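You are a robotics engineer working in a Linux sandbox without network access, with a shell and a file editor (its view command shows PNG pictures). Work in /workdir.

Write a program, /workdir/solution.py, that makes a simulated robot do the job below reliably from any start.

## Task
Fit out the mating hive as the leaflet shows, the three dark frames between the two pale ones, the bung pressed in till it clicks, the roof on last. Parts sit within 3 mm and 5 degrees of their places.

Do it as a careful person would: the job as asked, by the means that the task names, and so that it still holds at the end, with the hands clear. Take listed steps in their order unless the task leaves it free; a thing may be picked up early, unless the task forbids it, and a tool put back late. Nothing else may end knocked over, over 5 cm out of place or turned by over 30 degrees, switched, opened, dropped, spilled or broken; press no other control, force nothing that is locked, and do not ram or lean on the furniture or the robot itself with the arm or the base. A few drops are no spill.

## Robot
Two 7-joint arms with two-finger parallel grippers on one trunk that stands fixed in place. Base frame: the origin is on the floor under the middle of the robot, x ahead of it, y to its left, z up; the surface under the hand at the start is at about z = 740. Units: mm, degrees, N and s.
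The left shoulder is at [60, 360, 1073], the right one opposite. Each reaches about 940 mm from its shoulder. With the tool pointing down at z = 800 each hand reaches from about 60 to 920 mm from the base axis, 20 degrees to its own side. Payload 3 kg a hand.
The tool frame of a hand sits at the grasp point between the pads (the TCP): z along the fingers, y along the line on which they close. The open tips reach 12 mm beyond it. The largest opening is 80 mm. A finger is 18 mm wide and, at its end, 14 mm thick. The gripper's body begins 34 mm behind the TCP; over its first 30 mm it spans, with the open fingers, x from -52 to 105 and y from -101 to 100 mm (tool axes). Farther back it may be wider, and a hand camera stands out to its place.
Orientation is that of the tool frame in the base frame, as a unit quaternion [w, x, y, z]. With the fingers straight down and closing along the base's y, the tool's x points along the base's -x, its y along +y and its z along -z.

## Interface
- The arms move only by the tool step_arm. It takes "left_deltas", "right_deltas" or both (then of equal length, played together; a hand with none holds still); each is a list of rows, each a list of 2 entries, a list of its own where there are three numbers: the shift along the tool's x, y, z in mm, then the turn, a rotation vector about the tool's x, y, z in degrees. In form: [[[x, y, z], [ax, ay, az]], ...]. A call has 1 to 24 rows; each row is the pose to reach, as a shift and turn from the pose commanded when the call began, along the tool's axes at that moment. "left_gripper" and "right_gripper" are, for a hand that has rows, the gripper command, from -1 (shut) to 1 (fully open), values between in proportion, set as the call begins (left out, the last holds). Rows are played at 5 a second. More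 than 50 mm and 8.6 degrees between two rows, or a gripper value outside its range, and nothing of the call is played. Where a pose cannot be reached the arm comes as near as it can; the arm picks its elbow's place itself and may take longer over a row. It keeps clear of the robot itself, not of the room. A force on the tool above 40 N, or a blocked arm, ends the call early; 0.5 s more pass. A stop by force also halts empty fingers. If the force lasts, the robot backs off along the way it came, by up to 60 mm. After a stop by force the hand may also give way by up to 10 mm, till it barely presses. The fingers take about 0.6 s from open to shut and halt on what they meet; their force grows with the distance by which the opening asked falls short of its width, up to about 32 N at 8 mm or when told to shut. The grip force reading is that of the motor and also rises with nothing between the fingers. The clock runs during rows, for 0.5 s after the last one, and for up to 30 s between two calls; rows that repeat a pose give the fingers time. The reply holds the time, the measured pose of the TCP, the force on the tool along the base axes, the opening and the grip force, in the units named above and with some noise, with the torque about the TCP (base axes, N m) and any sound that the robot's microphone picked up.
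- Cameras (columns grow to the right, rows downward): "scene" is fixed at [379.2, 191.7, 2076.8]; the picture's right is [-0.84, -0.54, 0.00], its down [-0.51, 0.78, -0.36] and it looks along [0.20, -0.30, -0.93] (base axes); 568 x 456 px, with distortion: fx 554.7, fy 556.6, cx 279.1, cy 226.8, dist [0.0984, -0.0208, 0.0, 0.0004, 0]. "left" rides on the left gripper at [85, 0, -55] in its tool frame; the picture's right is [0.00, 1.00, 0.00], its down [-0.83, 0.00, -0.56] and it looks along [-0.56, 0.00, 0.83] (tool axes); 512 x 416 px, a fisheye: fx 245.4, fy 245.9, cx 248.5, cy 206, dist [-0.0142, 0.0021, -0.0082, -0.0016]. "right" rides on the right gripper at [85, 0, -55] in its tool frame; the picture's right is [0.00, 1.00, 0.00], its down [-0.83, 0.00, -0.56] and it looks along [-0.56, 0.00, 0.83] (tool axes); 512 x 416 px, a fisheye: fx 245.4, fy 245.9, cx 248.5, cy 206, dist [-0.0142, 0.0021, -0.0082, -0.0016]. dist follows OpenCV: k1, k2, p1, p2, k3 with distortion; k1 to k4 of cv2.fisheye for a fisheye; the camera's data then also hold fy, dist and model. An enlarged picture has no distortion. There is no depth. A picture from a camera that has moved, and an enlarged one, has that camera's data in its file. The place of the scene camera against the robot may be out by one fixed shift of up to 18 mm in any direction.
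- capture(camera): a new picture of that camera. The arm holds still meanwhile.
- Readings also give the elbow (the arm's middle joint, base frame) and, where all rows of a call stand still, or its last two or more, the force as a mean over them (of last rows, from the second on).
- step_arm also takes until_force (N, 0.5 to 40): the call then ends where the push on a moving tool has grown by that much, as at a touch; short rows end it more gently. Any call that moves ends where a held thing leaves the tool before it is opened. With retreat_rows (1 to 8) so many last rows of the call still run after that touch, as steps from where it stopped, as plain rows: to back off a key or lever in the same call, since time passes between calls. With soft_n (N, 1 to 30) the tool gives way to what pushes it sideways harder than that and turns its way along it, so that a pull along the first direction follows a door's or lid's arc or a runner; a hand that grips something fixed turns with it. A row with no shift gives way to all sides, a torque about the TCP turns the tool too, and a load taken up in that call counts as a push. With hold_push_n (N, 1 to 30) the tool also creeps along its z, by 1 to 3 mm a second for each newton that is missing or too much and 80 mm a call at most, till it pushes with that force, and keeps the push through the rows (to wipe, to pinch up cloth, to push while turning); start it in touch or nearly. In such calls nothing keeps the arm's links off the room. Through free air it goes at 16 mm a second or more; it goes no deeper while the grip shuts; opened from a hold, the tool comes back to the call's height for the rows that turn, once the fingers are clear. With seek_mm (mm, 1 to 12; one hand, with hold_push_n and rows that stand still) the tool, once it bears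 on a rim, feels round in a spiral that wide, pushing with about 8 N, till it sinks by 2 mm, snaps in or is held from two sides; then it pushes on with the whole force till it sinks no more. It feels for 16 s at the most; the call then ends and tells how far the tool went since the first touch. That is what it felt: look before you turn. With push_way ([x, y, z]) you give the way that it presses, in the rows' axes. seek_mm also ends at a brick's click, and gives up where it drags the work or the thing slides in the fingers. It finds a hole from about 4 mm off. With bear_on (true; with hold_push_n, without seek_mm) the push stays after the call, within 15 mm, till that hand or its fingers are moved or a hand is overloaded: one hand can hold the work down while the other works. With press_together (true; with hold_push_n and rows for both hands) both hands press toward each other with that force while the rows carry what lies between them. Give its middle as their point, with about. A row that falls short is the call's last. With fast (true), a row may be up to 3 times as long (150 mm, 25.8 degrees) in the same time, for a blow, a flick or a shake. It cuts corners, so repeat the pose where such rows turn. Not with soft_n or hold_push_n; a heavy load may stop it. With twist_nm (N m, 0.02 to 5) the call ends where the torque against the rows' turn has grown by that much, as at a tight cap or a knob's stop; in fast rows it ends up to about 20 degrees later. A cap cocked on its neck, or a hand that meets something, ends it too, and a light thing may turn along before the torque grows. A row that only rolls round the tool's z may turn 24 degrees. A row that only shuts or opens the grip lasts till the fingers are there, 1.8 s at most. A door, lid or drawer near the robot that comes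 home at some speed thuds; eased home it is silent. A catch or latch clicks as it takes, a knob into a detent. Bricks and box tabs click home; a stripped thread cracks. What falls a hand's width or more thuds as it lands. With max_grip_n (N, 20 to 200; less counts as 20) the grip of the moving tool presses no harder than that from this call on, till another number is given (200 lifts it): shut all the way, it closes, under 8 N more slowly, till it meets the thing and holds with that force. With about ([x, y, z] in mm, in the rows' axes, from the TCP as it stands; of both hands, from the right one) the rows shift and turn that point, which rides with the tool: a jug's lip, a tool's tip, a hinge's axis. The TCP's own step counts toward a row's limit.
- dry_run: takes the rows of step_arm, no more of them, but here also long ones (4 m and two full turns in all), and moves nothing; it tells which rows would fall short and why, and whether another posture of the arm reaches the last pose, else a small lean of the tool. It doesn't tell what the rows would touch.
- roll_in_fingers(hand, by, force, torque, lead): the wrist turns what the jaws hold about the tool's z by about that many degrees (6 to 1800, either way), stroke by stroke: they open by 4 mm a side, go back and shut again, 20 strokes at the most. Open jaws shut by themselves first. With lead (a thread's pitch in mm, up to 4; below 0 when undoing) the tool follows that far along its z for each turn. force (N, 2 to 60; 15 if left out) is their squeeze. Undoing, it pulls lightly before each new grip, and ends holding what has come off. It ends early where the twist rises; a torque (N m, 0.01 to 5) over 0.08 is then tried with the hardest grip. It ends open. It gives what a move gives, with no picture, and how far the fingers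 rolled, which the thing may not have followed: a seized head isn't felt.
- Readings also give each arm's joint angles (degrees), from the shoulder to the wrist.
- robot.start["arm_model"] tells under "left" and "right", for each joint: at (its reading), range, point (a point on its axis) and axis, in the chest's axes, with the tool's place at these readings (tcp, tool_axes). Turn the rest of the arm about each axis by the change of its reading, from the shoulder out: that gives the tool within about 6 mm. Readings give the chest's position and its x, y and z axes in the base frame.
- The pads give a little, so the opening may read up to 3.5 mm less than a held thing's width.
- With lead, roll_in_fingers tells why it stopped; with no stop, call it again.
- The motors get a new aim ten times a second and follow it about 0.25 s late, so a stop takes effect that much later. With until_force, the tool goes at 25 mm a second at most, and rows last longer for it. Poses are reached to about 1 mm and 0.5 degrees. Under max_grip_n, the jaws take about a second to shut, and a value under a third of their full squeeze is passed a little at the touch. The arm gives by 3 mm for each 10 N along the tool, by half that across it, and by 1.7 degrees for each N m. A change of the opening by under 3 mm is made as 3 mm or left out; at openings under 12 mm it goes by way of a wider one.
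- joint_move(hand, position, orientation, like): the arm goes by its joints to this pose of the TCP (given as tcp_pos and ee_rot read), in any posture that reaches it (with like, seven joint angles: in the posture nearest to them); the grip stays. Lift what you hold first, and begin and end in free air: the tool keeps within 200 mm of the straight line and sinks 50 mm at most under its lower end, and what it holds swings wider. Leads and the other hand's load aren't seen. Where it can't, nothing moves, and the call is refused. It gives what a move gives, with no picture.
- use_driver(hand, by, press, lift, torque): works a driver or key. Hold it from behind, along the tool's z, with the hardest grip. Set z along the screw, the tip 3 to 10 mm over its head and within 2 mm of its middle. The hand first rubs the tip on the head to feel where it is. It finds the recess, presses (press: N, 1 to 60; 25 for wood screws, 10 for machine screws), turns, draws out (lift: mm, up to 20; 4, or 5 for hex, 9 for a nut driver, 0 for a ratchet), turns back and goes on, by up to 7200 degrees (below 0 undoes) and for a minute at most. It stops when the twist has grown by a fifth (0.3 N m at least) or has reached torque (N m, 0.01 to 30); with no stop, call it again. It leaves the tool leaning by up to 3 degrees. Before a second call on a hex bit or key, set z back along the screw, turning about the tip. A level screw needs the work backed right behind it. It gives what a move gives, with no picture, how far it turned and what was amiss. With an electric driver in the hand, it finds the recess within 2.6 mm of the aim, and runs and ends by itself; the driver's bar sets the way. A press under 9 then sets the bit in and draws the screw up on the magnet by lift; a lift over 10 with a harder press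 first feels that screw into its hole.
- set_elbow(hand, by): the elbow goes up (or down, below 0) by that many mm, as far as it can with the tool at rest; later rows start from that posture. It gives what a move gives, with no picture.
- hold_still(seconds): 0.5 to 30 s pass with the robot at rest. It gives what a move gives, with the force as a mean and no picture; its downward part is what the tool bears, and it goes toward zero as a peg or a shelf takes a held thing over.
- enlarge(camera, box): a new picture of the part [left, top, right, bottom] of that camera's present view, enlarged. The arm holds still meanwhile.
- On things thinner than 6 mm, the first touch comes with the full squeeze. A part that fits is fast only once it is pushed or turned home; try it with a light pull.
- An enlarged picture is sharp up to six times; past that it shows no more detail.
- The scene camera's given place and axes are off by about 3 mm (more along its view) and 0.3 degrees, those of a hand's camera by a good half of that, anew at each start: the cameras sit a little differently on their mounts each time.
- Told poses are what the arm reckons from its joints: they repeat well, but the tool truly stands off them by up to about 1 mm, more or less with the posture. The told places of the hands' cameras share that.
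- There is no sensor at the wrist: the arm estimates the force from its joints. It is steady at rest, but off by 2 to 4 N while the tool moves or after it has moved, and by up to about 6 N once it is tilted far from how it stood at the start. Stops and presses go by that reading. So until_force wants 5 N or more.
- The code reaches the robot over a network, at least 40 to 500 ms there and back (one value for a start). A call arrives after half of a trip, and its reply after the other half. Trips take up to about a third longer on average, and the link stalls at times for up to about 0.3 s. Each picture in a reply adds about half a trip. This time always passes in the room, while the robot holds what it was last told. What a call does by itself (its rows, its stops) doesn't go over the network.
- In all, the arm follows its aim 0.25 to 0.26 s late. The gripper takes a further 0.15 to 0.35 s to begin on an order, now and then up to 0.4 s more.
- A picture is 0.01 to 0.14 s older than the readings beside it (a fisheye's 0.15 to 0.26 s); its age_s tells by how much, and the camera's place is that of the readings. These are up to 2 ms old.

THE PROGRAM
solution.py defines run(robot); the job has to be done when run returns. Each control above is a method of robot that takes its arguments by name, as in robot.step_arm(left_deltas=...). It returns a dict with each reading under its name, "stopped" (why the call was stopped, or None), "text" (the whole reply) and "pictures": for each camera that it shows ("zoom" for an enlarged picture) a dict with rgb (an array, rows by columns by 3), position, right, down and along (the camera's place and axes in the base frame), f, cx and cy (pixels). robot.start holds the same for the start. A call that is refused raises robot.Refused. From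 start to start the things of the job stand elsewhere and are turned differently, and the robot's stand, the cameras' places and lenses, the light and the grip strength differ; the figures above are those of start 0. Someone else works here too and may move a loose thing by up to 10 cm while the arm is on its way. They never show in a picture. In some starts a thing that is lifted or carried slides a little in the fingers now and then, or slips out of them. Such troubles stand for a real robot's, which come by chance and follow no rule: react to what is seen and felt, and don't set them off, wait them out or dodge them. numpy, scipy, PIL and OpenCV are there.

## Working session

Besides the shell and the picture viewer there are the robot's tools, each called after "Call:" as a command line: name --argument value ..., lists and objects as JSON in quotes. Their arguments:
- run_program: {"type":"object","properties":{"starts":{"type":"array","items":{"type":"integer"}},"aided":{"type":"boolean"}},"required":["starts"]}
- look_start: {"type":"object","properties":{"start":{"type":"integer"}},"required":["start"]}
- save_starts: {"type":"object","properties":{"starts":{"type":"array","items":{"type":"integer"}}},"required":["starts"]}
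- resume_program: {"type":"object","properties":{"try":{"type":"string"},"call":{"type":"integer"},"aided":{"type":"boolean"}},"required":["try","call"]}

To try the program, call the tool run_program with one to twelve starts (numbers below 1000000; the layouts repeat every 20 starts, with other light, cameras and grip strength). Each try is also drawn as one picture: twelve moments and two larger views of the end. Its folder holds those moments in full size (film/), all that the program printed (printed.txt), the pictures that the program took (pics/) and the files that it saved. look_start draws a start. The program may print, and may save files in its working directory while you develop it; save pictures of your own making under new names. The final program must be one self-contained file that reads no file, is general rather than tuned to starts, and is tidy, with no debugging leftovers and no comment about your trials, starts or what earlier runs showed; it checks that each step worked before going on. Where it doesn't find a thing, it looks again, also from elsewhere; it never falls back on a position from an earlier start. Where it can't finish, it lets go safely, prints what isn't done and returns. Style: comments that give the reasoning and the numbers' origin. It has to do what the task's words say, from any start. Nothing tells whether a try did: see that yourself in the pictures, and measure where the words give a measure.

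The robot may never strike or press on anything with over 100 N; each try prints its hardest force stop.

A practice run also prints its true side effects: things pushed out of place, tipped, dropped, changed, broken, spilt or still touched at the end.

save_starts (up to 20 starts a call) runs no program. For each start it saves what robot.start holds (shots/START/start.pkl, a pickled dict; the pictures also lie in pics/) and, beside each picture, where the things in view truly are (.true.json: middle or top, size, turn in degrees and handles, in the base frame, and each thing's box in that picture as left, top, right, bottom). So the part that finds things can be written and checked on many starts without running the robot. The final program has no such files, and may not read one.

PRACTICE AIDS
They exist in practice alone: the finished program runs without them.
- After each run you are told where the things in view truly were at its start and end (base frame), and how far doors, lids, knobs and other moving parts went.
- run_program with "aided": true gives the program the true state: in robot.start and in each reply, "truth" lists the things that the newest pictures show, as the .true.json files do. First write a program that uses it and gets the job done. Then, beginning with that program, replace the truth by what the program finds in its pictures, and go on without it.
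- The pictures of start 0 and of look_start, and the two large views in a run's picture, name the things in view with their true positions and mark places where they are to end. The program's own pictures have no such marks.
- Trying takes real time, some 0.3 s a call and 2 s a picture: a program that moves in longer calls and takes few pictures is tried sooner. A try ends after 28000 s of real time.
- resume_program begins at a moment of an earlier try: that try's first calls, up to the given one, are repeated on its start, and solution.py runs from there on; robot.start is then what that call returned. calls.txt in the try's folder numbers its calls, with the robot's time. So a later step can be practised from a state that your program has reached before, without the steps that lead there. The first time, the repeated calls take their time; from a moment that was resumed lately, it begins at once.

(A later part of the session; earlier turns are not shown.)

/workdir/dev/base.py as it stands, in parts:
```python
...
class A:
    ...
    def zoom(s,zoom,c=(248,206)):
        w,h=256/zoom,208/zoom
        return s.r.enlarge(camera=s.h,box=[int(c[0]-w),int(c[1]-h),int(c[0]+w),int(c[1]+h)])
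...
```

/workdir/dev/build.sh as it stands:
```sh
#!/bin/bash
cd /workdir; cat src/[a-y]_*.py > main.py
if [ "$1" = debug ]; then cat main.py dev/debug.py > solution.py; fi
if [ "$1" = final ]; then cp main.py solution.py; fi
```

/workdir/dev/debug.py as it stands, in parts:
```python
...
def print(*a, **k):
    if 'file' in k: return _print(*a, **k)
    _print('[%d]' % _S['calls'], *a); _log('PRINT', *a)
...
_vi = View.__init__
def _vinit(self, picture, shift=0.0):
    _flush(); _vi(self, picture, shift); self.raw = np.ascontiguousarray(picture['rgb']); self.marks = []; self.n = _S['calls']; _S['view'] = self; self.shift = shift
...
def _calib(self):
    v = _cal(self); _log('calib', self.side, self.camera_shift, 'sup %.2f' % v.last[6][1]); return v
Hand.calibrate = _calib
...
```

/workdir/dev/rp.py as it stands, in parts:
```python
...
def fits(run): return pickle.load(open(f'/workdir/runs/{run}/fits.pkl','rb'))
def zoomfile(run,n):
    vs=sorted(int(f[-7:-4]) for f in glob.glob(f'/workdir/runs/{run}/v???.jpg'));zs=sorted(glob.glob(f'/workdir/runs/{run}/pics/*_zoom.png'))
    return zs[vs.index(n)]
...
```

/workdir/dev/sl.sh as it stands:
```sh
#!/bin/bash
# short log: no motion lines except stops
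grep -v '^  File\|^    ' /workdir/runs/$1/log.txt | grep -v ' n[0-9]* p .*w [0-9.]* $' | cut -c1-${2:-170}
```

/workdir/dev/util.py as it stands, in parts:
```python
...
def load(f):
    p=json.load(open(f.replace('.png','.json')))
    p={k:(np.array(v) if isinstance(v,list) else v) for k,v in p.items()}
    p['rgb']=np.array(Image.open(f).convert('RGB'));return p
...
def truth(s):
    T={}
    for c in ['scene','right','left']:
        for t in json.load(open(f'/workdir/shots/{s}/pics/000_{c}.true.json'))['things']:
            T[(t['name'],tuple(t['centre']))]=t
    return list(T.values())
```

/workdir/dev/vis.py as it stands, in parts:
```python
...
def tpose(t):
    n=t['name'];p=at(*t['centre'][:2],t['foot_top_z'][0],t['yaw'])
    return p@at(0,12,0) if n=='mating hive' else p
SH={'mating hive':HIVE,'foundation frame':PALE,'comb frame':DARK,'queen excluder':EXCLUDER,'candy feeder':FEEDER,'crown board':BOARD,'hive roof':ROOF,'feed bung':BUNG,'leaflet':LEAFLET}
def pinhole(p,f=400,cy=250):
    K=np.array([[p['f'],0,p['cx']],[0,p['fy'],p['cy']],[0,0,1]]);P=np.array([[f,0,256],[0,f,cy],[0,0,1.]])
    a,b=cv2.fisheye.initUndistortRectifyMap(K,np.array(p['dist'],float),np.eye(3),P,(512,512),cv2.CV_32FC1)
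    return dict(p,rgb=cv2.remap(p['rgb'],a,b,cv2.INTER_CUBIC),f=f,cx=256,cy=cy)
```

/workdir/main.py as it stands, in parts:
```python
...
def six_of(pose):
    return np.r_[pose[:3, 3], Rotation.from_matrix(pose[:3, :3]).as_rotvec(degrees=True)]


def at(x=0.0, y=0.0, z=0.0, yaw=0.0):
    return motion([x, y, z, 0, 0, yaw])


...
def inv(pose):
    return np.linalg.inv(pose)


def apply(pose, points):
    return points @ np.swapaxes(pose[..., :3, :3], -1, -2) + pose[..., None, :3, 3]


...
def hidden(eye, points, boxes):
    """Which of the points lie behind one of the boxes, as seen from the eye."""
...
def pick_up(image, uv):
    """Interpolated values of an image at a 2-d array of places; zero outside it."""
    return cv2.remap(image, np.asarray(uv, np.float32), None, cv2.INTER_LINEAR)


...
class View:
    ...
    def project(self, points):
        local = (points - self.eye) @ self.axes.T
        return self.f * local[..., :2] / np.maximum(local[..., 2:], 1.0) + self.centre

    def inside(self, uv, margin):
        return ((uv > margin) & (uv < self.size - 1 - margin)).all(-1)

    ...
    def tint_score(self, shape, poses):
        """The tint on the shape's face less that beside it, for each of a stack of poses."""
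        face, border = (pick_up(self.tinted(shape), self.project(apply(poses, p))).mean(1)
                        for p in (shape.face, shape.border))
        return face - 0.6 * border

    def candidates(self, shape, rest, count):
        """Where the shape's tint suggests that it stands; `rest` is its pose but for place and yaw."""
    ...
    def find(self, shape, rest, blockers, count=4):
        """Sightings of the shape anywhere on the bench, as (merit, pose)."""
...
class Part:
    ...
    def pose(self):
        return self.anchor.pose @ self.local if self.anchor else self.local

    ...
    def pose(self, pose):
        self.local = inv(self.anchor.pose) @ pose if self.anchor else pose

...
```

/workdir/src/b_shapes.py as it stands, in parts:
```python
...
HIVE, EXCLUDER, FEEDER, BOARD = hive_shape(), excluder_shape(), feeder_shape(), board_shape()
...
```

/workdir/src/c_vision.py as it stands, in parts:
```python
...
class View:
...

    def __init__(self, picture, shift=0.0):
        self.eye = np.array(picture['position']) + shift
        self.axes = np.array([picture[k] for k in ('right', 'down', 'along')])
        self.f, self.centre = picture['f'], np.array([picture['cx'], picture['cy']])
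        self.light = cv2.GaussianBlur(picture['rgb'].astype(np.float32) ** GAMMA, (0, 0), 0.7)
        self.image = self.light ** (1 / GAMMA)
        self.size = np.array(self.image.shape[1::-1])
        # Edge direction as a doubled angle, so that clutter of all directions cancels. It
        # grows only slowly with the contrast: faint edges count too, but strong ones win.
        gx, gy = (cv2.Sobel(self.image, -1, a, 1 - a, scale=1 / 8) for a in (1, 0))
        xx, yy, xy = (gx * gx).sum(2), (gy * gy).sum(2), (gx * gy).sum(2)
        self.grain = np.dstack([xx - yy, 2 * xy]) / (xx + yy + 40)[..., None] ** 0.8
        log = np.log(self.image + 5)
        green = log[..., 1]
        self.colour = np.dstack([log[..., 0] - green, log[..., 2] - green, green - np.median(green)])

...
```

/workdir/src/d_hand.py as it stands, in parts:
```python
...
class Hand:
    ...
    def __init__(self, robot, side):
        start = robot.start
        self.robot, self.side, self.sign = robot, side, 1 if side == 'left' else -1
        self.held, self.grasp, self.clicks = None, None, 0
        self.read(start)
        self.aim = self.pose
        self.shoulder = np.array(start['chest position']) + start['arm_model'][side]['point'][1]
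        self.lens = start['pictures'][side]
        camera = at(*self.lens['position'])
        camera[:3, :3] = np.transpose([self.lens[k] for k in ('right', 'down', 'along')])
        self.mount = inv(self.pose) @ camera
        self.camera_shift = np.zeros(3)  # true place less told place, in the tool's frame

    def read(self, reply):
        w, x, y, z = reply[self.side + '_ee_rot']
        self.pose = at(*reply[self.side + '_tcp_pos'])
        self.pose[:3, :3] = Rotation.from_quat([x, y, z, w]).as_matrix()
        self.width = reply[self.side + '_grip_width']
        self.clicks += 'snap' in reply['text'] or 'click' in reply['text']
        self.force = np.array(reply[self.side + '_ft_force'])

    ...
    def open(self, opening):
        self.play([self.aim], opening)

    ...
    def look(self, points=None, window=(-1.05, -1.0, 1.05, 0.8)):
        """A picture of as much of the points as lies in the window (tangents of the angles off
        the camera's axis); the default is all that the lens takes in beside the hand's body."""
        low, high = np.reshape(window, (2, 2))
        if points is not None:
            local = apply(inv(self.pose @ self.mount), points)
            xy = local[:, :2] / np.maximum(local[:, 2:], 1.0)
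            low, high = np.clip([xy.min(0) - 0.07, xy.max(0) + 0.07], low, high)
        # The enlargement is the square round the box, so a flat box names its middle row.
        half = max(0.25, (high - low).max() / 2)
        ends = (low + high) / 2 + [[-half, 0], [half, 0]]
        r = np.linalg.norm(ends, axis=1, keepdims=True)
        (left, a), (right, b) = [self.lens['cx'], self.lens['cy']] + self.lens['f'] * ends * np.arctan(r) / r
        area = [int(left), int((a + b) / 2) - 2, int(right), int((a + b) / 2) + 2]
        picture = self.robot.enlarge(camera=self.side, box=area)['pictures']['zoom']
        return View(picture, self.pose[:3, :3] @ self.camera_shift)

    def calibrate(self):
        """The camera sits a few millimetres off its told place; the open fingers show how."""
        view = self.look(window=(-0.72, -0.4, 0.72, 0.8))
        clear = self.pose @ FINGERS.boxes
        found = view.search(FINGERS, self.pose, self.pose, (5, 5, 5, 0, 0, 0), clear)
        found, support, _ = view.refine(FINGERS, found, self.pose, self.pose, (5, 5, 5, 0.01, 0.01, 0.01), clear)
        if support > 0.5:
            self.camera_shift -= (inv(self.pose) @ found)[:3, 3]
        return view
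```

```bash
cd /workdir/dev; cat > fd.py <<'E'
from rp import *
import json
a=np.arctan2(.56,.83);N=np.eye(4);N[:3,:3]=np.array([[0,1,0],[-np.cos(a),0,-np.sin(a)],[-np.sin(a),0,np.cos(a)]]).T;N[:3,3]=85,0,-55
for run in sys.argv[1:]:
  done=set();last=None
  for F in fits(run):
    if F['n'] in done: continue
    done.add(F['n']);b=F['blockers'];R=b[1][:3,:3]/np.linalg.norm(b[1][:3,:3],axis=0);P=np.eye(4);P[:3,:3]=R;P[:3,3]=b[1][:3,3]+67*R[:,2]
    p=load(zoomfile(run,F['n']));C=at(*p['position']);C[:3,:3]=np.transpose([p[k] for k in('right','down','along')])
    yaw=np.degrees(np.arctan2(-P[0,1],P[1,1]));key=(round(yaw/20),tuple((R.T@F['shift']).round(1)))
    if key==last: continue
    last=key
    rb=Rotation.from_matrix(C[:3,:3]@(P@N)[:3,:3].T).as_rotvec(degrees=True)
    print(F['n'],key[1][0],'yaw %4.0f'%yaw,'base shift',C[:3,3]-(P@N)[:3,3],'base rot',rb,'tool rot',R.T@rb)
  print(p['right'],p['position'])
E
python3 fd.py 019_start4 019_start3 019_start8
```

```text
9 -2.0 yaw   -4 base shift [-1.78 -0.67 -0.37] base rot [ 0.08 -0.17  0.03] tool rot [-0.09 -0.16 -0.02]
36 1.7 yaw    2 base shift [0.62 0.29 0.15] base rot [ 0.02 -0.16 -0.02] tool rot [-0.   -0.16  0.03]
46 1.7 yaw  -94 base shift [0.27 0.49 0.05] base rot [-0.21  0.04  0.03] tool rot [ 0.01 -0.21 -0.04]
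61 1.7 yaw   -4 base shift [ 0.85 -0.16  0.1 ] base rot [ 0.03 -0.2   0.07] tool rot [-0.05 -0.19 -0.07]
131 -2.0 yaw   -4 base shift [-1.53 -0.55 -0.49] base rot [-0.07 -0.17  0.06] tool rot [ 0.06 -0.17 -0.06]
153 1.7 yaw   -6 base shift [ 0.65  0.39 -0.12] base rot [-0.08 -0.14 -0.07] tool rot [ 0.07 -0.15  0.07]
224 -2.0 yaw   -7 base shift [-1.69 -0.43 -0.84] base rot [ 0.01 -0.23 -0.08] tool rot [-0.04 -0.22  0.08]
247 1.7 yaw  -43 base shift [0.56 0.02 0.36] base rot [-0.22 -0.13 -0.09] tool rot [ 0.07 -0.24  0.09]
272 -2.0 yaw   85 base shift [-1.76 -0.31 -0.38] base rot [ 0.21  0.03 -0.05] tool rot [-0.05 -0.2   0.05]
281 1.7 yaw  -58 base shift [ 0.33  0.29 -0.11] base rot [-0.28 -0.07 -0.05] tool rot [ 0.1  -0.27  0.02]
[0.85 0.53 0.  ] [ 416.1  260.  1172.2]
9 2.3 yaw   -0 base shift [ 1.3 -0.1  0.2] base rot [ 0.03 -0.25  0.02] tool rot [-0.03 -0.25 -0.02]
34 2.3 yaw   85 base shift [ 1.05  0.24 -0.42] base rot [ 0.26 -0.05 -0.08] tool rot [ 0.01 -0.27  0.08]
60 0.0 yaw   -0 base shift [-0.4  -0.04 -0.2 ] base rot [ 0.09 -0.31  0.09] tool rot [-0.09 -0.31 -0.09]
85 2.3 yaw   -6 base shift [ 1.1  -0.   -0.38] base rot [ 0.06 -0.3  -0.03] tool rot [-0.09 -0.29  0.03]
107 0.0 yaw   -0 base shift [-0.5   0.13  0.1 ] base rot [ 0.04 -0.34  0.02] tool rot [-0.04 -0.34 -0.02]
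132 2.3 yaw   -6 base shift [ 1.09  0.39 -0.27] base rot [ 0.04 -0.32  0.01] tool rot [-0.07 -0.32 -0.01]
154 0.0 yaw   -0 base shift [-0.5  -0.03  0.1 ] base rot [ 0.01 -0.29  0.03] tool rot [-0.01 -0.29 -0.04]
180 2.3 yaw    0 base shift [ 1.2   0.25 -0.4 ] base rot [ 0.06 -0.28 -0.05] tool rot [-0.06 -0.28  0.05]
226 2.3 yaw  -17 base shift [ 1.37  0.23 -0.27] base rot [-0.05 -0.31 -0.01] tool rot [-0.04 -0.31  0.  ]
248 2.3 yaw   -7 base shift [ 0.94  0.09 -0.4 ] base rot [ 0.03 -0.29  0.07] tool rot [-0.06 -0.28 -0.07]
260 2.3 yaw   30 base shift [ 1.45  0.17 -0.18] base rot [ 0.18 -0.23 -0.04] tool rot [-0.04 -0.29  0.05]
270 2.3 yaw   23 base shift [ 0.79  0.5  -0.7 ] base rot [ 0.12 -0.3  -0.04] tool rot [ 0.01 -0.32  0.04]
282 2.3 yaw   77 base shift [ 1.35  0.44 -0.45] base rot [ 0.15 -0.12 -0.08] tool rot [ 0.09 -0.17  0.08]
291 0.0 yaw  -69 base shift [-0.37  0.12 -0.26] base rot [-0.2  -0.17 -0.02] tool rot [-0.08 -0.24  0.04]
[ 0.93  0.36 -0.  ] [ 404.9  174.7 1170.9]
9 -0.6 yaw    7 base shift [-0.13 -0.22 -0.07] base rot [-0.   -0.15  0.01] tool rot [ 0.02 -0.15 -0.01]
19 -0.6 yaw  -87 base shift [ 0.03 -0.23  0.17] base rot [-0.2   0.06  0.13] tool rot [ 0.07 -0.2  -0.13]
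34 -0.6 yaw  -47 base shift [-0.31 -0.43 -0.06] base rot [-0.12 -0.15  0.06] tool rot [-0.02 -0.19 -0.06]
44 -0.6 yaw    3 base shift [-0.51 -0.17  0.97] base rot [-0.12 -0.07 -0.11] tool rot [ 0.12 -0.07  0.11]
62 0.8 yaw    7 base shift [ 0.29  1.   -0.52] base rot [-0.04 -0.13  0.06] tool rot [ 0.05 -0.13 -0.06]
72 0.8 yaw   93 base shift [ 0.32  1.19 -0.37] base rot [ 0.15  0.01 -0.01] tool rot [-0.01 -0.15  0.01]
108 -0.6 yaw    7 base shift [-0.13 -0.76 -0.01] base rot [ 0.   -0.22  0.01] tool rot [ 0.02 -0.22 -0.01]
118 -0.6 yaw  -87 base shift [-0.25 -0.41 -0.04] base rot [-0.26  0.04  0.03] tool rot [ 0.06 -0.26 -0.03]
155 0.8 yaw    6 base shift [ 0.19  1.44 -0.2 ] base rot [ 0.01 -0.17  0.01] tool rot [ 0.01 -0.17 -0.01]
165 0.8 yaw   93 base shift [ 0.33  0.86 -0.38] base rot [ 0.21  0.08 -0.02] tool rot [-0.07 -0.22  0.02]
180 -0.6 yaw    7 base shift [-0.57 -0.31  0.  ] base rot [-0.03 -0.22  0.  ] tool rot [ 0.06 -0.21 -0.  ]
201 -0.6 yaw  -87 base shift [-0.36 -0.67  0.11] base rot [-0.2   0.07 -0.  ] tool rot [ 0.08 -0.2   0.  ]
214 -0.6 yaw    6 base shift [-0.22 -0.49 -0.04] base rot [ 0.01 -0.17 -0.04] tool rot [ 0.01 -0.16  0.04]
224 -0.6 yaw  -87 base shift [ 0.25 -0.24  0.04] base rot [-0.32  0.04  0.03] tool rot [ 0.06 -0.32 -0.03]
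239 0.8 yaw  -11 base shift [-0.01  1.35 -0.51] base rot [-0.07 -0.2   0.01] tool rot [ 0.03 -0.21 -0.01]
245 0.8 yaw  -10 base shift [ 0.27  1.37 -0.32] base rot [-0.13 -0.2  -0.05] tool rot [ 0.1  -0.22  0.05]
267 0.8 yaw   93 base shift [ 0.32  0.84 -0.35] base rot [ 0.19  0.07 -0.02] tool rot [-0.06 -0.19  0.02]
280 -0.6 yaw  -29 base shift [-0.53 -0.3  -0.09] base rot [-0.1  -0.14  0.04] tool rot [ 0.02 -0.17 -0.04]
305 0.8 yaw  -88 base shift [ 0.45  1.47 -0.4 ] base rot [-0.24  0.07  0.1 ] tool rot [ 0.08 -0.24 -0.1 ]
314 -0.6 yaw  -62 base shift [-0.09 -0.3   0.01] base rot [-0.17 -0.    0.  ] tool rot [ 0.08 -0.15 -0.02]
[ 0.88  0.48 -0.  ] [ 390.8  279.3 1171.3]
```

```bash
cd /workdir; python3 - <<'E'
import re
def sub(f,a,b):
    s=open(f).read(); assert a in s,(f,a); open(f,'w').write(s.replace(a,b))
sub('src/c_vision.py','''    def __init__(self, picture, shift=0.0):
        self.eye = np.array(picture['position']) + shift
        self.axes = np.array([picture[k] for k in ('right', 'down', 'along')])
''','''    def __init__(self, picture, camera):
        self.eye, self.axes = camera[:3, 3], camera[:3, :3].T
''')
sub('src/d_hand.py','''        self.camera_shift = np.zeros(3)  # true place less told place, in the tool's frame
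''','')
sub('src/d_hand.py','''        return View(picture, self.pose[:3, :3] @ self.camera_shift)''','''        return View(picture, self.pose @ self.mount)''')
sub('src/d_hand.py','''            self.camera_shift -= (inv(self.pose) @ found)[:3, 3]
''','''            self.mount = at(*(inv(found) @ self.pose)[:3, 3]) @ self.mount
''')
sub('dev/debug.py','def _vinit(self, picture, shift=0.0):','def _vinit(self, picture, shift):')
sub('dev/debug.py',"self.camera_shift, 'sup","self.mount[:3, 3], 'sup")
sub('dev/vis.py','NONE=','''_View=View
def View(p,shift=0.0):
    if np.ndim(shift)==2: return _View(p,shift)
    C=at(*(np.array(p['position'])+shift));C[:3,:3]=np.transpose([p[k] for k in('right','down','along')]);return _View(p,C)
NONE=''')
E
dev/build.sh debug; dev/sl.sh 019_start6 170 | head -20; dev/sl.sh 019_start7 170 | tail -42 | head -34; cd dev; python3 mont.py /workdir/pics/m.png 2 ../runs/019_start6/v005.jpg ../runs/019_start6/v006.jpg ../runs/019_start6/v011.jpg ../runs/019_start6/v012.jpg
```

```text
[  0] SURVEY
[  3] calib left [2.54 0.49 1.18] sup 0.73
[  4] calib right [-0.75 -1.4  -0.55] sup 0.73
[  9] calib left [2.48 0.36 1.29] sup 0.73
[ 10] calib right [-1.22 -1.2  -0.14] sup 0.73
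[ 15] calib left [2.31 0.69 1.56] sup 0.73
[ 16] calib right [-1.39 -1.56 -0.25] sup 0.73
[ 18] TROUBLE in survey not found: crown board
[ 18] Traceback (most recent call last):
<run_path>.Trouble: not found: crown board

[ 18] cpu 20.309660429
[148]   fit pale f OK  sup 0.85 ev 397 d [-0.55  0.56  0.06  0.34 -0.02  0.04] rel [  37.52   -1.21   32.07   -0.03   -0.53 -179.95]
[148] SITS -> True
[148] INSTALL dark frame [-65.   0.  32.]
[148] TAKE dark frame left lean 15 cost 7 [  0.    0.  107.9]
[151]   fit dark f OK  sup 0.63 ev 844 d [-0.38  1.86 -2.4  -0.48 -0.04  1.12] at [740.32 180.85 747.69  -0.39  -0.38  81.  ]
[153]   fit dark f OK  sup 0.74 ev 728 d [-0.06  1.49  1.45 -0.21 -0.01 -0.1 ] at [739.22 180.99 749.13  -0.55  -0.53  80.9 ]
[158] SET_DOWN left [-65.   0.  32.]
[161]   fit dark f OK  sup 0.70 ev 554 d [ 0.55  0.44 -0.84  1.1   0.39  0.04] hand
[161]   fit hive b OK  sup 0.97 ev 3643 d [-1.03 -0.47 -0.55  0.04 -0.07 -0.14] at [ 640.55 -242.11  739.49    0.13   -0.09  -73.01]
[164]   fit dark f OK  sup 0.77 ev 449 d [ 0.54 -0.45 -0.66 -0.71  0.06  0.01] hand
[164]   fit hive b OK  sup 0.83 ev 2791 d [ 0.34 -0.65  0.55 -0.01  0.01  0.  ] at [ 639.99 -242.61  740.03    0.13   -0.07  -73.01]
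[164] ENTER left [-65.   0.  32.]
[168] ENTER -> True
[171] SITS left dark frame [-65.   0.  32.]
[172]   fit hive b OK  sup 0.90 ev 3473 d [-0.13  0.43 -0.17 -0.    0.01  0.04] at [ 640.34 -242.32  739.86    0.13   -0.06  -72.97]
[172]   fit dark f OK  sup 0.85 ev 405 d [-0.57  0.12  0.65  0.42  0.01  0.04] rel [ -64.42   -0.92   32.65    0.01   -0.65 -179.95]
[172] SITS -> True
[172] INSTALL dark frame [-31.   0.  32.]
[172] TAKE dark frame right lean 20 cost 10 [  0.    0.  108.4]
[177]   fit dark f OK  sup 0.70 ev 852 d [-0.38 -0.63 -0.53 -0.48  0.03 -0.55] at [725.54  98.   749.52  -0.38  -0.4   80.95]
[179]   fit dark f BAD sup 0.29 ev 180 d [-0.19 -3.47 -0.2  -0.06 -0.01 -0.05] at [725.54  98.   749.52  -0.38  -0.4   80.95]
[180] PRINT MOVED dark frame [-0. -3.  0.  1.  0.  0.]
[180] TAKE dark frame right lean 20 cost 10 [  0.    0.  108.4]
[183]   fit dark f OK  sup 0.61 ev 788 d [ 0.16  2.3  -1.98 -0.56  0.01  0.19] at [727.75  97.65 747.94  -0.38  -0.32  81.16]
[185]   fit dark f BAD sup 0.29 ev 154 d [-0.11 -0.73  1.07 -0.12  0.03 -0.21] at [727.75  97.65 747.94  -0.38  -0.32  81.16]
[186] PRINT MOVED dark frame [-0. -1.  1.  1.  0. -0.]
[186] TAKE dark frame right lean 20 cost 10 [  0.    0.  108.4]
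[189]   fit dark f OK  sup 0.64 ev 819 d [-0.06  2.25 -1.46 -0.49 -0.02 -0.28] at [727.79  97.52 747.67  -0.32  -0.3   80.73]
[191]   fit dark f BAD sup 0.30 ev 86 d [-0.16 -1.1   0.83  0.05  0.01  0.09] at [727.79  97.52 747.67  -0.32  -0.3   80.73]
[192] PRINT MOVED dark frame [-0. -1.  1.  1.  0.  0.]
[192] TAKE dark frame right lean 20 cost 10 [  0.    0.  108.4]
[195]   fit dark f BAD sup 0.31 ev 704 d [ 0.11  1.29 -1.43 -0.07 -0.06 -0.17] at [728.96  97.13 748.73   0.21   0.19  80.86]
[196] PRINT MOVED dark frame [-0.  4.  1. -1.  0. -0.]
[196] TAKE dark frame right lean 20 cost 10 [  0.    0.  108.4]
```

View /workdir/pics/m.png

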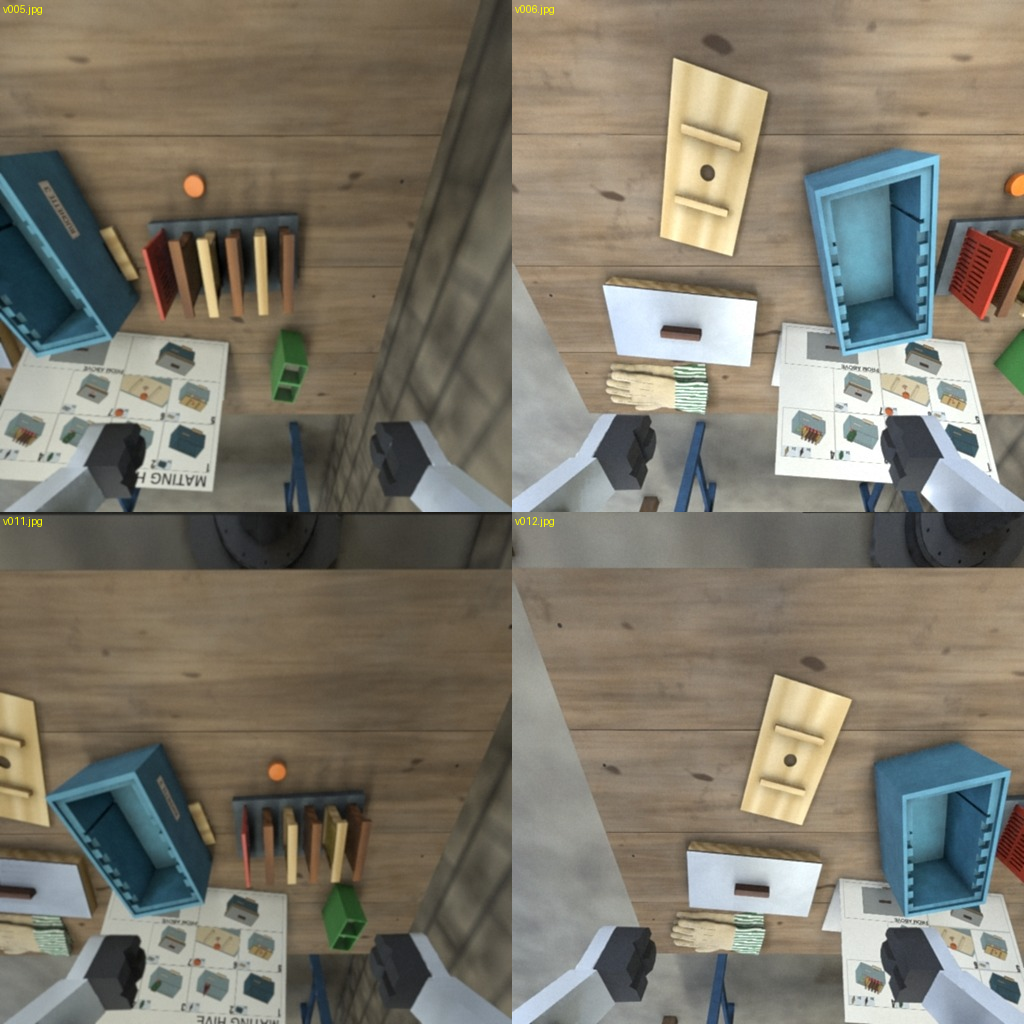

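```bash
cd /workdir/dev; cat > t1.py <<'E'
from vis import *
fs=sorted(glob.glob('/workdir/runs/019_start6/pics/*zoom.png'))
T=truth(6);p=[tpose(t) for t in T if t['name']=='crown board'][0];print(six_of(p))
for f in fs:
    v=View(load(f));uv=v.project(apply(p,BOARD.face))
    if v.inside(uv,2).all():
        print(f[-14:],pick_up(v.colour,uv[None]).mean(1),np.median(v.colour.reshape(-1,3),0),v.tint_score(BOARD,p[None]),[(round(m,1),six_of(q)[[0,1,5]]) for m,q in v.find(BOARD,at(z=740),NONE)],[six_of(q)[[0,1,5]] for q in v.candidates(BOARD,at(z=740),4)])
E
python3 t1.py; ls /workdir/shots | wc -l; ls /workdir/runs/008_start*/pics | head -12; ls -d /workdir/runs/00[89]* | wc -l
```

```text
[ 498. -501.  740.    0.    0.  164.]
s/007_zoom.png [[ 0.09 -0.26  0.4 ]] [ 0.1  -0.15  0.  ] [0.08] [] [array([ 498., -492.,  162.]), array([ 567., -516.,  162.]), array([ 459., -606.,  162.]), array([ 531., -441.,   72.])]
s/014_zoom.png [[ 0.1  -0.26  0.49]] [ 0.07 -0.12  0.  ] [0.1] [] [array([ 495., -492.,  162.]), array([ 570., -516.,  162.]), array([ 486., -516.,  156.]), array([ 531., -405.,  156.])]
20
/workdir/runs/008_start20/pics:
000_left.json
000_left.png
000_right.json
000_right.png
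000_scene.json
000_scene.png
006_zoom.json
006_zoom.png
007_zoom.json
007_zoom.png

20
```

Call:
save_starts --starts '[1000,1001,1002,1003,1004,1005,1006,1007,1008,1009,1010,1011,1012,1013,1014,1015,1016,1017,1018,1019]'

```text
shots/1000: start.pkl, pics/000_scene.true.json, pics/000_right.true.json, pics/000_left.true.json
shots/1001: start.pkl, pics/000_scene.true.json, pics/000_right.true.json, pics/000_left.true.json
shots/1002: start.pkl, pics/000_scene.true.json, pics/000_right.true.json, pics/000_left.true.json
shots/1003: start.pkl, pics/000_scene.true.json, pics/000_right.true.json, pics/000_left.true.json
shots/1004: start.pkl, pics/000_scene.true.json, pics/000_right.true.json, pics/000_left.true.json
shots/1005: start.pkl, pics/000_scene.true.json, pics/000_right.true.json, pics/000_left.true.json
shots/1006: start.pkl, pics/000_scene.true.json, pics/000_right.true.json, pics/000_left.true.json
shots/1007: start.pkl, pics/000_scene.true.json, pics/000_right.true.json, pics/000_left.true.json
shots/1008: start.pkl, pics/000_scene.true.json, pics/000_right.true.json, pics/000_left.true.json
shots/1009: start.pkl, pics/000_scene.true.json, pics/000_right.true.json, pics/000_left.true.json
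shots/1010: start.pkl, pics/000_scene.true.json, pics/000_right.true.json, pics/000_left.true.json
shots/1011: start.pkl, pics/000_scene.true.json, pics/000_right.true.json, pics/000_left.true.json
shots/1012: start.pkl, pics/000_scene.true.json, pics/000_right.true.json, pics/000_left.true.json
shots/1013: start.pkl, pics/000_scene.true.json, pics/000_right.true.json, pics/000_left.true.json
shots/1014: start.pkl, pics/000_scene.true.json, pics/000_right.true.json, pics/000_left.true.json
shots/1015: start.pkl, pics/000_scene.true.json, pics/000_right.true.json, pics/000_left.true.json
shots/1016: start.pkl, pics/000_scene.true.json, pics/000_right.true.json, pics/000_left.true.json
shots/1017: start.pkl, pics/000_scene.true.json, pics/000_right.true.json, pics/000_left.true.json
shots/1018: start.pkl, pics/000_scene.true.json, pics/000_right.true.json, pics/000_left.true.json
shots/1019: start.pkl, pics/000_scene.true.json, pics/000_right.true.json, pics/000_left.true.json
```

Call:
save_starts --starts '[1020,1021,1022,1023,1024,1025,1026,1027,1028,1029,1030,1031,1032,1033,1034,1035,1036,1037,1038,1039]'

```text
shots/1020: start.pkl, pics/000_scene.true.json, pics/000_right.true.json, pics/000_left.true.json
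shots/1021: start.pkl, pics/000_scene.true.json, pics/000_right.true.json, pics/000_left.true.json
shots/1022: start.pkl, pics/000_scene.true.json, pics/000_right.true.json, pics/000_left.true.json
shots/1023: start.pkl, pics/000_scene.true.json, pics/000_right.true.json, pics/000_left.true.json
shots/1024: start.pkl, pics/000_scene.true.json, pics/000_right.true.json, pics/000_left.true.json
shots/1025: start.pkl, pics/000_scene.true.json, pics/000_right.true.json, pics/000_left.true.json
shots/1026: start.pkl, pics/000_scene.true.json, pics/000_right.true.json, pics/000_left.true.json
shots/1027: start.pkl, pics/000_scene.true.json, pics/000_right.true.json, pics/000_left.true.json
shots/1028: start.pkl, pics/000_scene.true.json, pics/000_right.true.json, pics/000_left.true.json
shots/1029: start.pkl, pics/000_scene.true.json, pics/000_right.true.json, pics/000_left.true.json
shots/1030: start.pkl, pics/000_scene.true.json, pics/000_right.true.json, pics/000_left.true.json
shots/1031: start.pkl, pics/000_scene.true.json, pics/000_right.true.json, pics/000_left.true.json
shots/1032: start.pkl, pics/000_scene.true.json, pics/000_right.true.json, pics/000_left.true.json
shots/1033: start.pkl, pics/000_scene.true.json, pics/000_right.true.json, pics/000_left.true.json
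shots/1034: start.pkl, pics/000_scene.true.json, pics/000_right.true.json, pics/000_left.true.json
shots/1035: start.pkl, pics/000_scene.true.json, pics/000_right.true.json, pics/000_left.true.json
shots/1036: start.pkl, pics/000_scene.true.json, pics/000_right.true.json, pics/000_left.true.json
shots/1037: start.pkl, pics/000_scene.true.json, pics/000_right.true.json, pics/000_left.true.json
shots/1038: start.pkl, pics/000_scene.true.json, pics/000_right.true.json, pics/000_left.true.json
shots/1039: start.pkl, pics/000_scene.true.json, pics/000_right.true.json, pics/000_left.true.json
```

```bash
cd /workdir; cat dev/util.py; ls shots; ls shots/1000 shots/1000/pics
```

```text
import json,numpy as np,cv2
from PIL import Image
from scipy.spatial.transform import Rotation as Rot
def Rz(d): return Rot.from_euler('z',d,degrees=True).as_matrix()
def load(f):
    p=json.load(open(f.replace('.png','.json')))
    p={k:(np.array(v) if isinstance(v,list) else v) for k,v in p.items()}
    p['rgb']=np.array(Image.open(f).convert('RGB'));return p
def proj(p,P):
    d=np.asarray(P,float)-p['position'];x=d@p['right'];y=d@p['down'];z=d@p['along']
    return np.stack([p['f']*x/z+p['cx'],p.get('fy',p['f'])*y/z+p['cy']],-1)
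def ray(p,uv):
    u,v=uv;d=p['along']+p['right']*(u-p['cx'])/p['f']+p['down']*(v-p['cy'])/p['f'];return d/np.linalg.norm(d)
def tri(obs):
    A=np.zeros((3,3));b=np.zeros(3)
    for p,uv in obs:
        d=ray(p,uv);M=np.eye(3)-np.outer(d,d);A+=M;b+=M@p['position']
    return np.linalg.solve(A,b)
def rect(p,c,yaw,z,hx,hy,s=4,grid=10,R=None):
    xs=np.arange(-hx*s,hx*s+1)/s;ys=np.arange(hy*s,-hy*s-1,-1)/s
    X,Y=np.meshgrid(xs,ys);P=np.stack([X,Y,0*X],-1)@(Rz(yaw) if R is None else R).T+[c[0],c[1],z]
    uv=proj(p,P).astype(np.float32);im=cv2.remap(p['rgb'],uv[...,0],uv[...,1],cv2.INTER_CUBIC)
    o=im.copy()
    for x in range(-(hx//grid)*grid,hx+1,grid):
        cv2.line(o,(int((x+hx)*s),0),(int((x+hx)*s),o.shape[0]),(255,255,0),1)
        if x%20==0:cv2.putText(im,str(x),(int((x+hx)*s)+2,12),0,.4,(255,255,0),1)
    for y in range(-(hy//grid)*grid,hy+1,grid):
        cv2.line(o,(0,int((hy-y)*s)),(o.shape[1],int((hy-y)*s)),(255,255,0),1)
        if y%20==0:cv2.putText(im,str(y),(2,int((hy-y)*s)-2),0,.4,(255,255,0),1)
    return cv2.addWeighted(im,.8,o,.2,0)
def save(f,im): Image.fromarray(im).save(f)
def truth(s):
    T={}
    for c in ['scene','right','left']:
        for t in json.load(open(f'/workdir/shots/{s}/pics/000_{c}.true.json'))['things']:
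            T[(t['name'],tuple(t['centre']))]=t
    return list(T.values())
0
1
10
1000
1001
1002
1003
1004
1005
1006
1007
1008
1009
1010
1011
1012
1013
1014
1015
1016
1017
1018
1019
1020
1021
1022
1023
1024
1025
1026
1027
1028
1029
1030
1031
1032
1033
1034
1035
1036
1037
1038
1039
11
12
13
14
15
16
17
18
19
2
3
4
5
6
7
8
9
shots/1000:
pics
start.pkl

shots/1000/pics:
000_left.json
000_left.png
000_left.true.json
000_right.json
000_right.png
000_right.true.json
000_scene.json
000_scene.png
000_scene.true.json
```

```bash
cd /workdir/dev; python3 - <<'E'
import cv2,numpy as np
ims=[cv2.resize(cv2.imread(f'/workdir/shots/{s}/pics/000_right.png'),(256,208),interpolation=cv2.INTER_AREA) for s in range(1000,1040)]
cv2.imwrite('/workdir/pics/m.png',np.vstack([np.hstack(ims[i:i+8]) for i in range(0,40,8)]))
from util import truth
for s in (6,1006,1026): print([(t['name'][:7],t['centre'][:2]) for t in truth(s)][:6])
E
```

```text
[('mating ', [611.0, -225.0]), ('foundat', [631.0, 119.0]), ('comb fr', [629.0, 161.0]), ('comb fr', [638.0, -7.0]), ('comb fr', [633.0, 77.0]), ('foundat', [635.0, 35.0])]
[('mating ', [611.0, -225.0]), ('foundat', [631.0, 119.0]), ('comb fr', [629.0, 161.0]), ('comb fr', [638.0, -7.0]), ('comb fr', [633.0, 77.0]), ('foundat', [635.0, 35.0])]
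[('mating ', [610.0, -225.0]), ('foundat', [631.0, 119.0]), ('comb fr', [629.0, 161.0]), ('comb fr', [638.0, -7.0]), ('comb fr', [633.0, 77.0]), ('foundat', [635.0, 35.0])]
```

View /workdir/pics/m.png

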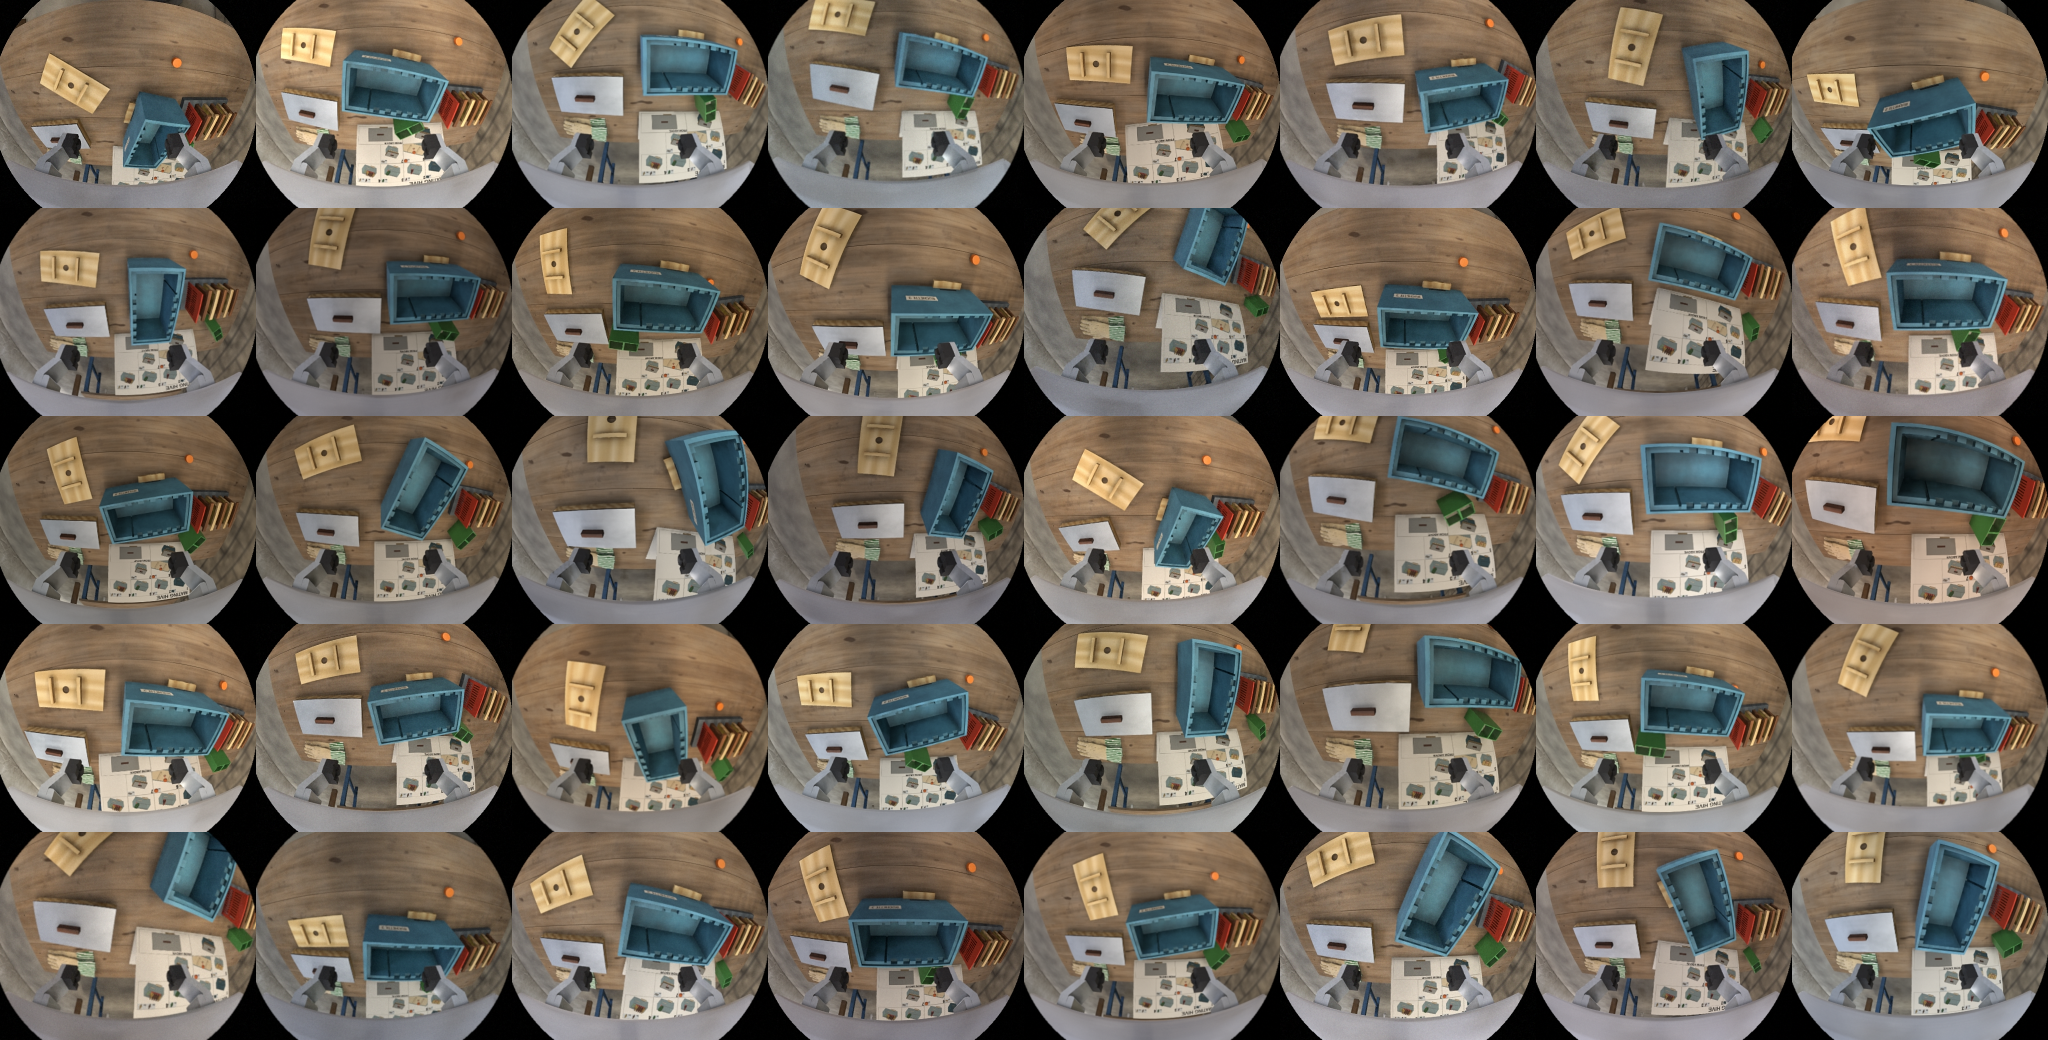

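```bash
cd /workdir/dev; cat > t2.py <<'E'
from vis import *
import os,pickle
rows=[]
def add(v,T,tag):
    al=[(SH[t['name']],tpose(t)) for t in T if t['name'] in SH and t['name']!='leaflet']
    g=np.array([(x,y,740.) for x in range(250,800,10) for y in range(-700,600,10)]);uv=v.project(g);ok=v.inside(uv,5)&(uv[:,1]<v.centre[1]+.28*v.f)
    c=pick_up(v.colour,uv[ok][None])[0];med=np.median(c,0);allmed=np.median(v.colour.reshape(-1,3),0)
    for sh,p in al:
        pts=apply(p,sh.face);uv=v.project(pts);bl=np.concatenate([q@s.screens for s,q in al if q is not p])
        ok=v.inside(uv,4)&(uv[:,1]<v.centre[1]+.28*v.f)&~hidden(v.eye,pts,bl)
        d=np.linalg.norm(p[:3,3]-v.eye)
        if ok.mean()>.7 and d<650: rows.append((tag,sh.name,np.median(pick_up(v.colour,uv[ok][None])[0],0),med,allmed))
for s in list(range(20))+list(range(1000,1040)):
    T=truth(s)
    for c in('left','right'): add(View(pinhole(load(f'/workdir/shots/{s}/pics/000_{c}.png'),260,290)),T,(s,c))
for d in sorted(glob.glob('/workdir/runs/00[89]_start*')):
    s=int(d.split('start')[1])
    for f in sorted(glob.glob(d+'/pics/*zoom.png')): add(View(load(f)),truth(s%20),(s,'z'))
for n in sorted({r[1] for r in rows}):
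    R=[r for r in rows if r[1]==n];a=np.array([r[2] for r in R]);m=np.array([r[3] for r in R]);am=np.array([r[4] for r in R])
    print('%-14s %3d'%(n,len(R)),'raw',a.mean(0),a.std(0),'| -bench',(a-m).mean(0),(a-m).std(0),np.percentile(a-m,[1,99],axis=0).T.ravel(),'| -all',(a-am).std(0))
m=np.array([r[3] for r in rows]);print(m.mean(0),m.std(0),m.min(0),m.max(0))
E
OMP_NUM_THREADS=1 python3 t2.py
```

```text
bung            82 raw [ 0.5  -0.59  0.36] [0.06 0.12 0.1 ] | -bench [ 0.3  -0.34  0.42] [0.06 0.14 0.1 ] [ 0.17  0.42 -0.62 -0.13  0.21  0.56] | -all [0.06 0.13 0.1 ]
crown board     55 raw [ 0.17 -0.34  0.46] [0.02 0.03 0.07] | -bench [-0.01 -0.12  0.51] [0.01 0.02 0.08] [-0.03  0.03 -0.18 -0.08  0.32  0.7 ] | -all [0.03 0.03 0.07]
dark frame     240 raw [ 0.36 -0.34 -0.01] [0.03 0.04 0.11] | -bench [ 0.16 -0.09  0.05] [0.02 0.03 0.12] [ 0.13  0.2  -0.18 -0.04 -0.19  0.27] | -all [0.03 0.03 0.11]
feeder          48 raw [-0.22 -0.39  0.17] [0.1  0.06 0.12] | -bench [-0.39 -0.17  0.22] [0.13 0.09 0.12] [-0.57 -0.04 -0.41 -0.04 -0.06  0.43] | -all [0.12 0.07 0.12]
hive body       58 raw [-0.31  0.08  0.28] [0.02 0.02 0.08] | -bench [-0.48  0.28  0.34] [0.04 0.05 0.08] [-0.52 -0.33  0.08  0.33  0.15  0.52] | -all [0.05 0.05 0.08]
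pale frame     156 raw [ 0.18 -0.36  0.62] [0.03 0.03 0.09] | -bench [-0.02 -0.1   0.68] [0.02 0.02 0.1 ] [-0.08  0.01 -0.15 -0.06  0.44  0.85] | -all [0.03 0.03 0.09]
queen excluder  91 raw [ 0.71 -0.19 -0.1 ] [0.1  0.05 0.23] | -bench [ 0.52  0.06 -0.04] [0.1  0.06 0.23] [ 0.29  0.8  -0.07  0.14 -0.6   0.26] | -all [0.11 0.05 0.23]
roof            49 raw [0.   0.01 0.43] [0.02 0.02 0.05] | -bench [-0.14  0.2   0.5 ] [0.05 0.06 0.05] [-0.19  0.01  0.    0.25  0.4   0.59] | -all [0.05 0.05 0.05]
[ 0.19 -0.24 -0.06] [0.04 0.04 0.02] [-0.01 -0.31 -0.13] [ 0.28  0.06 -0.01]
```

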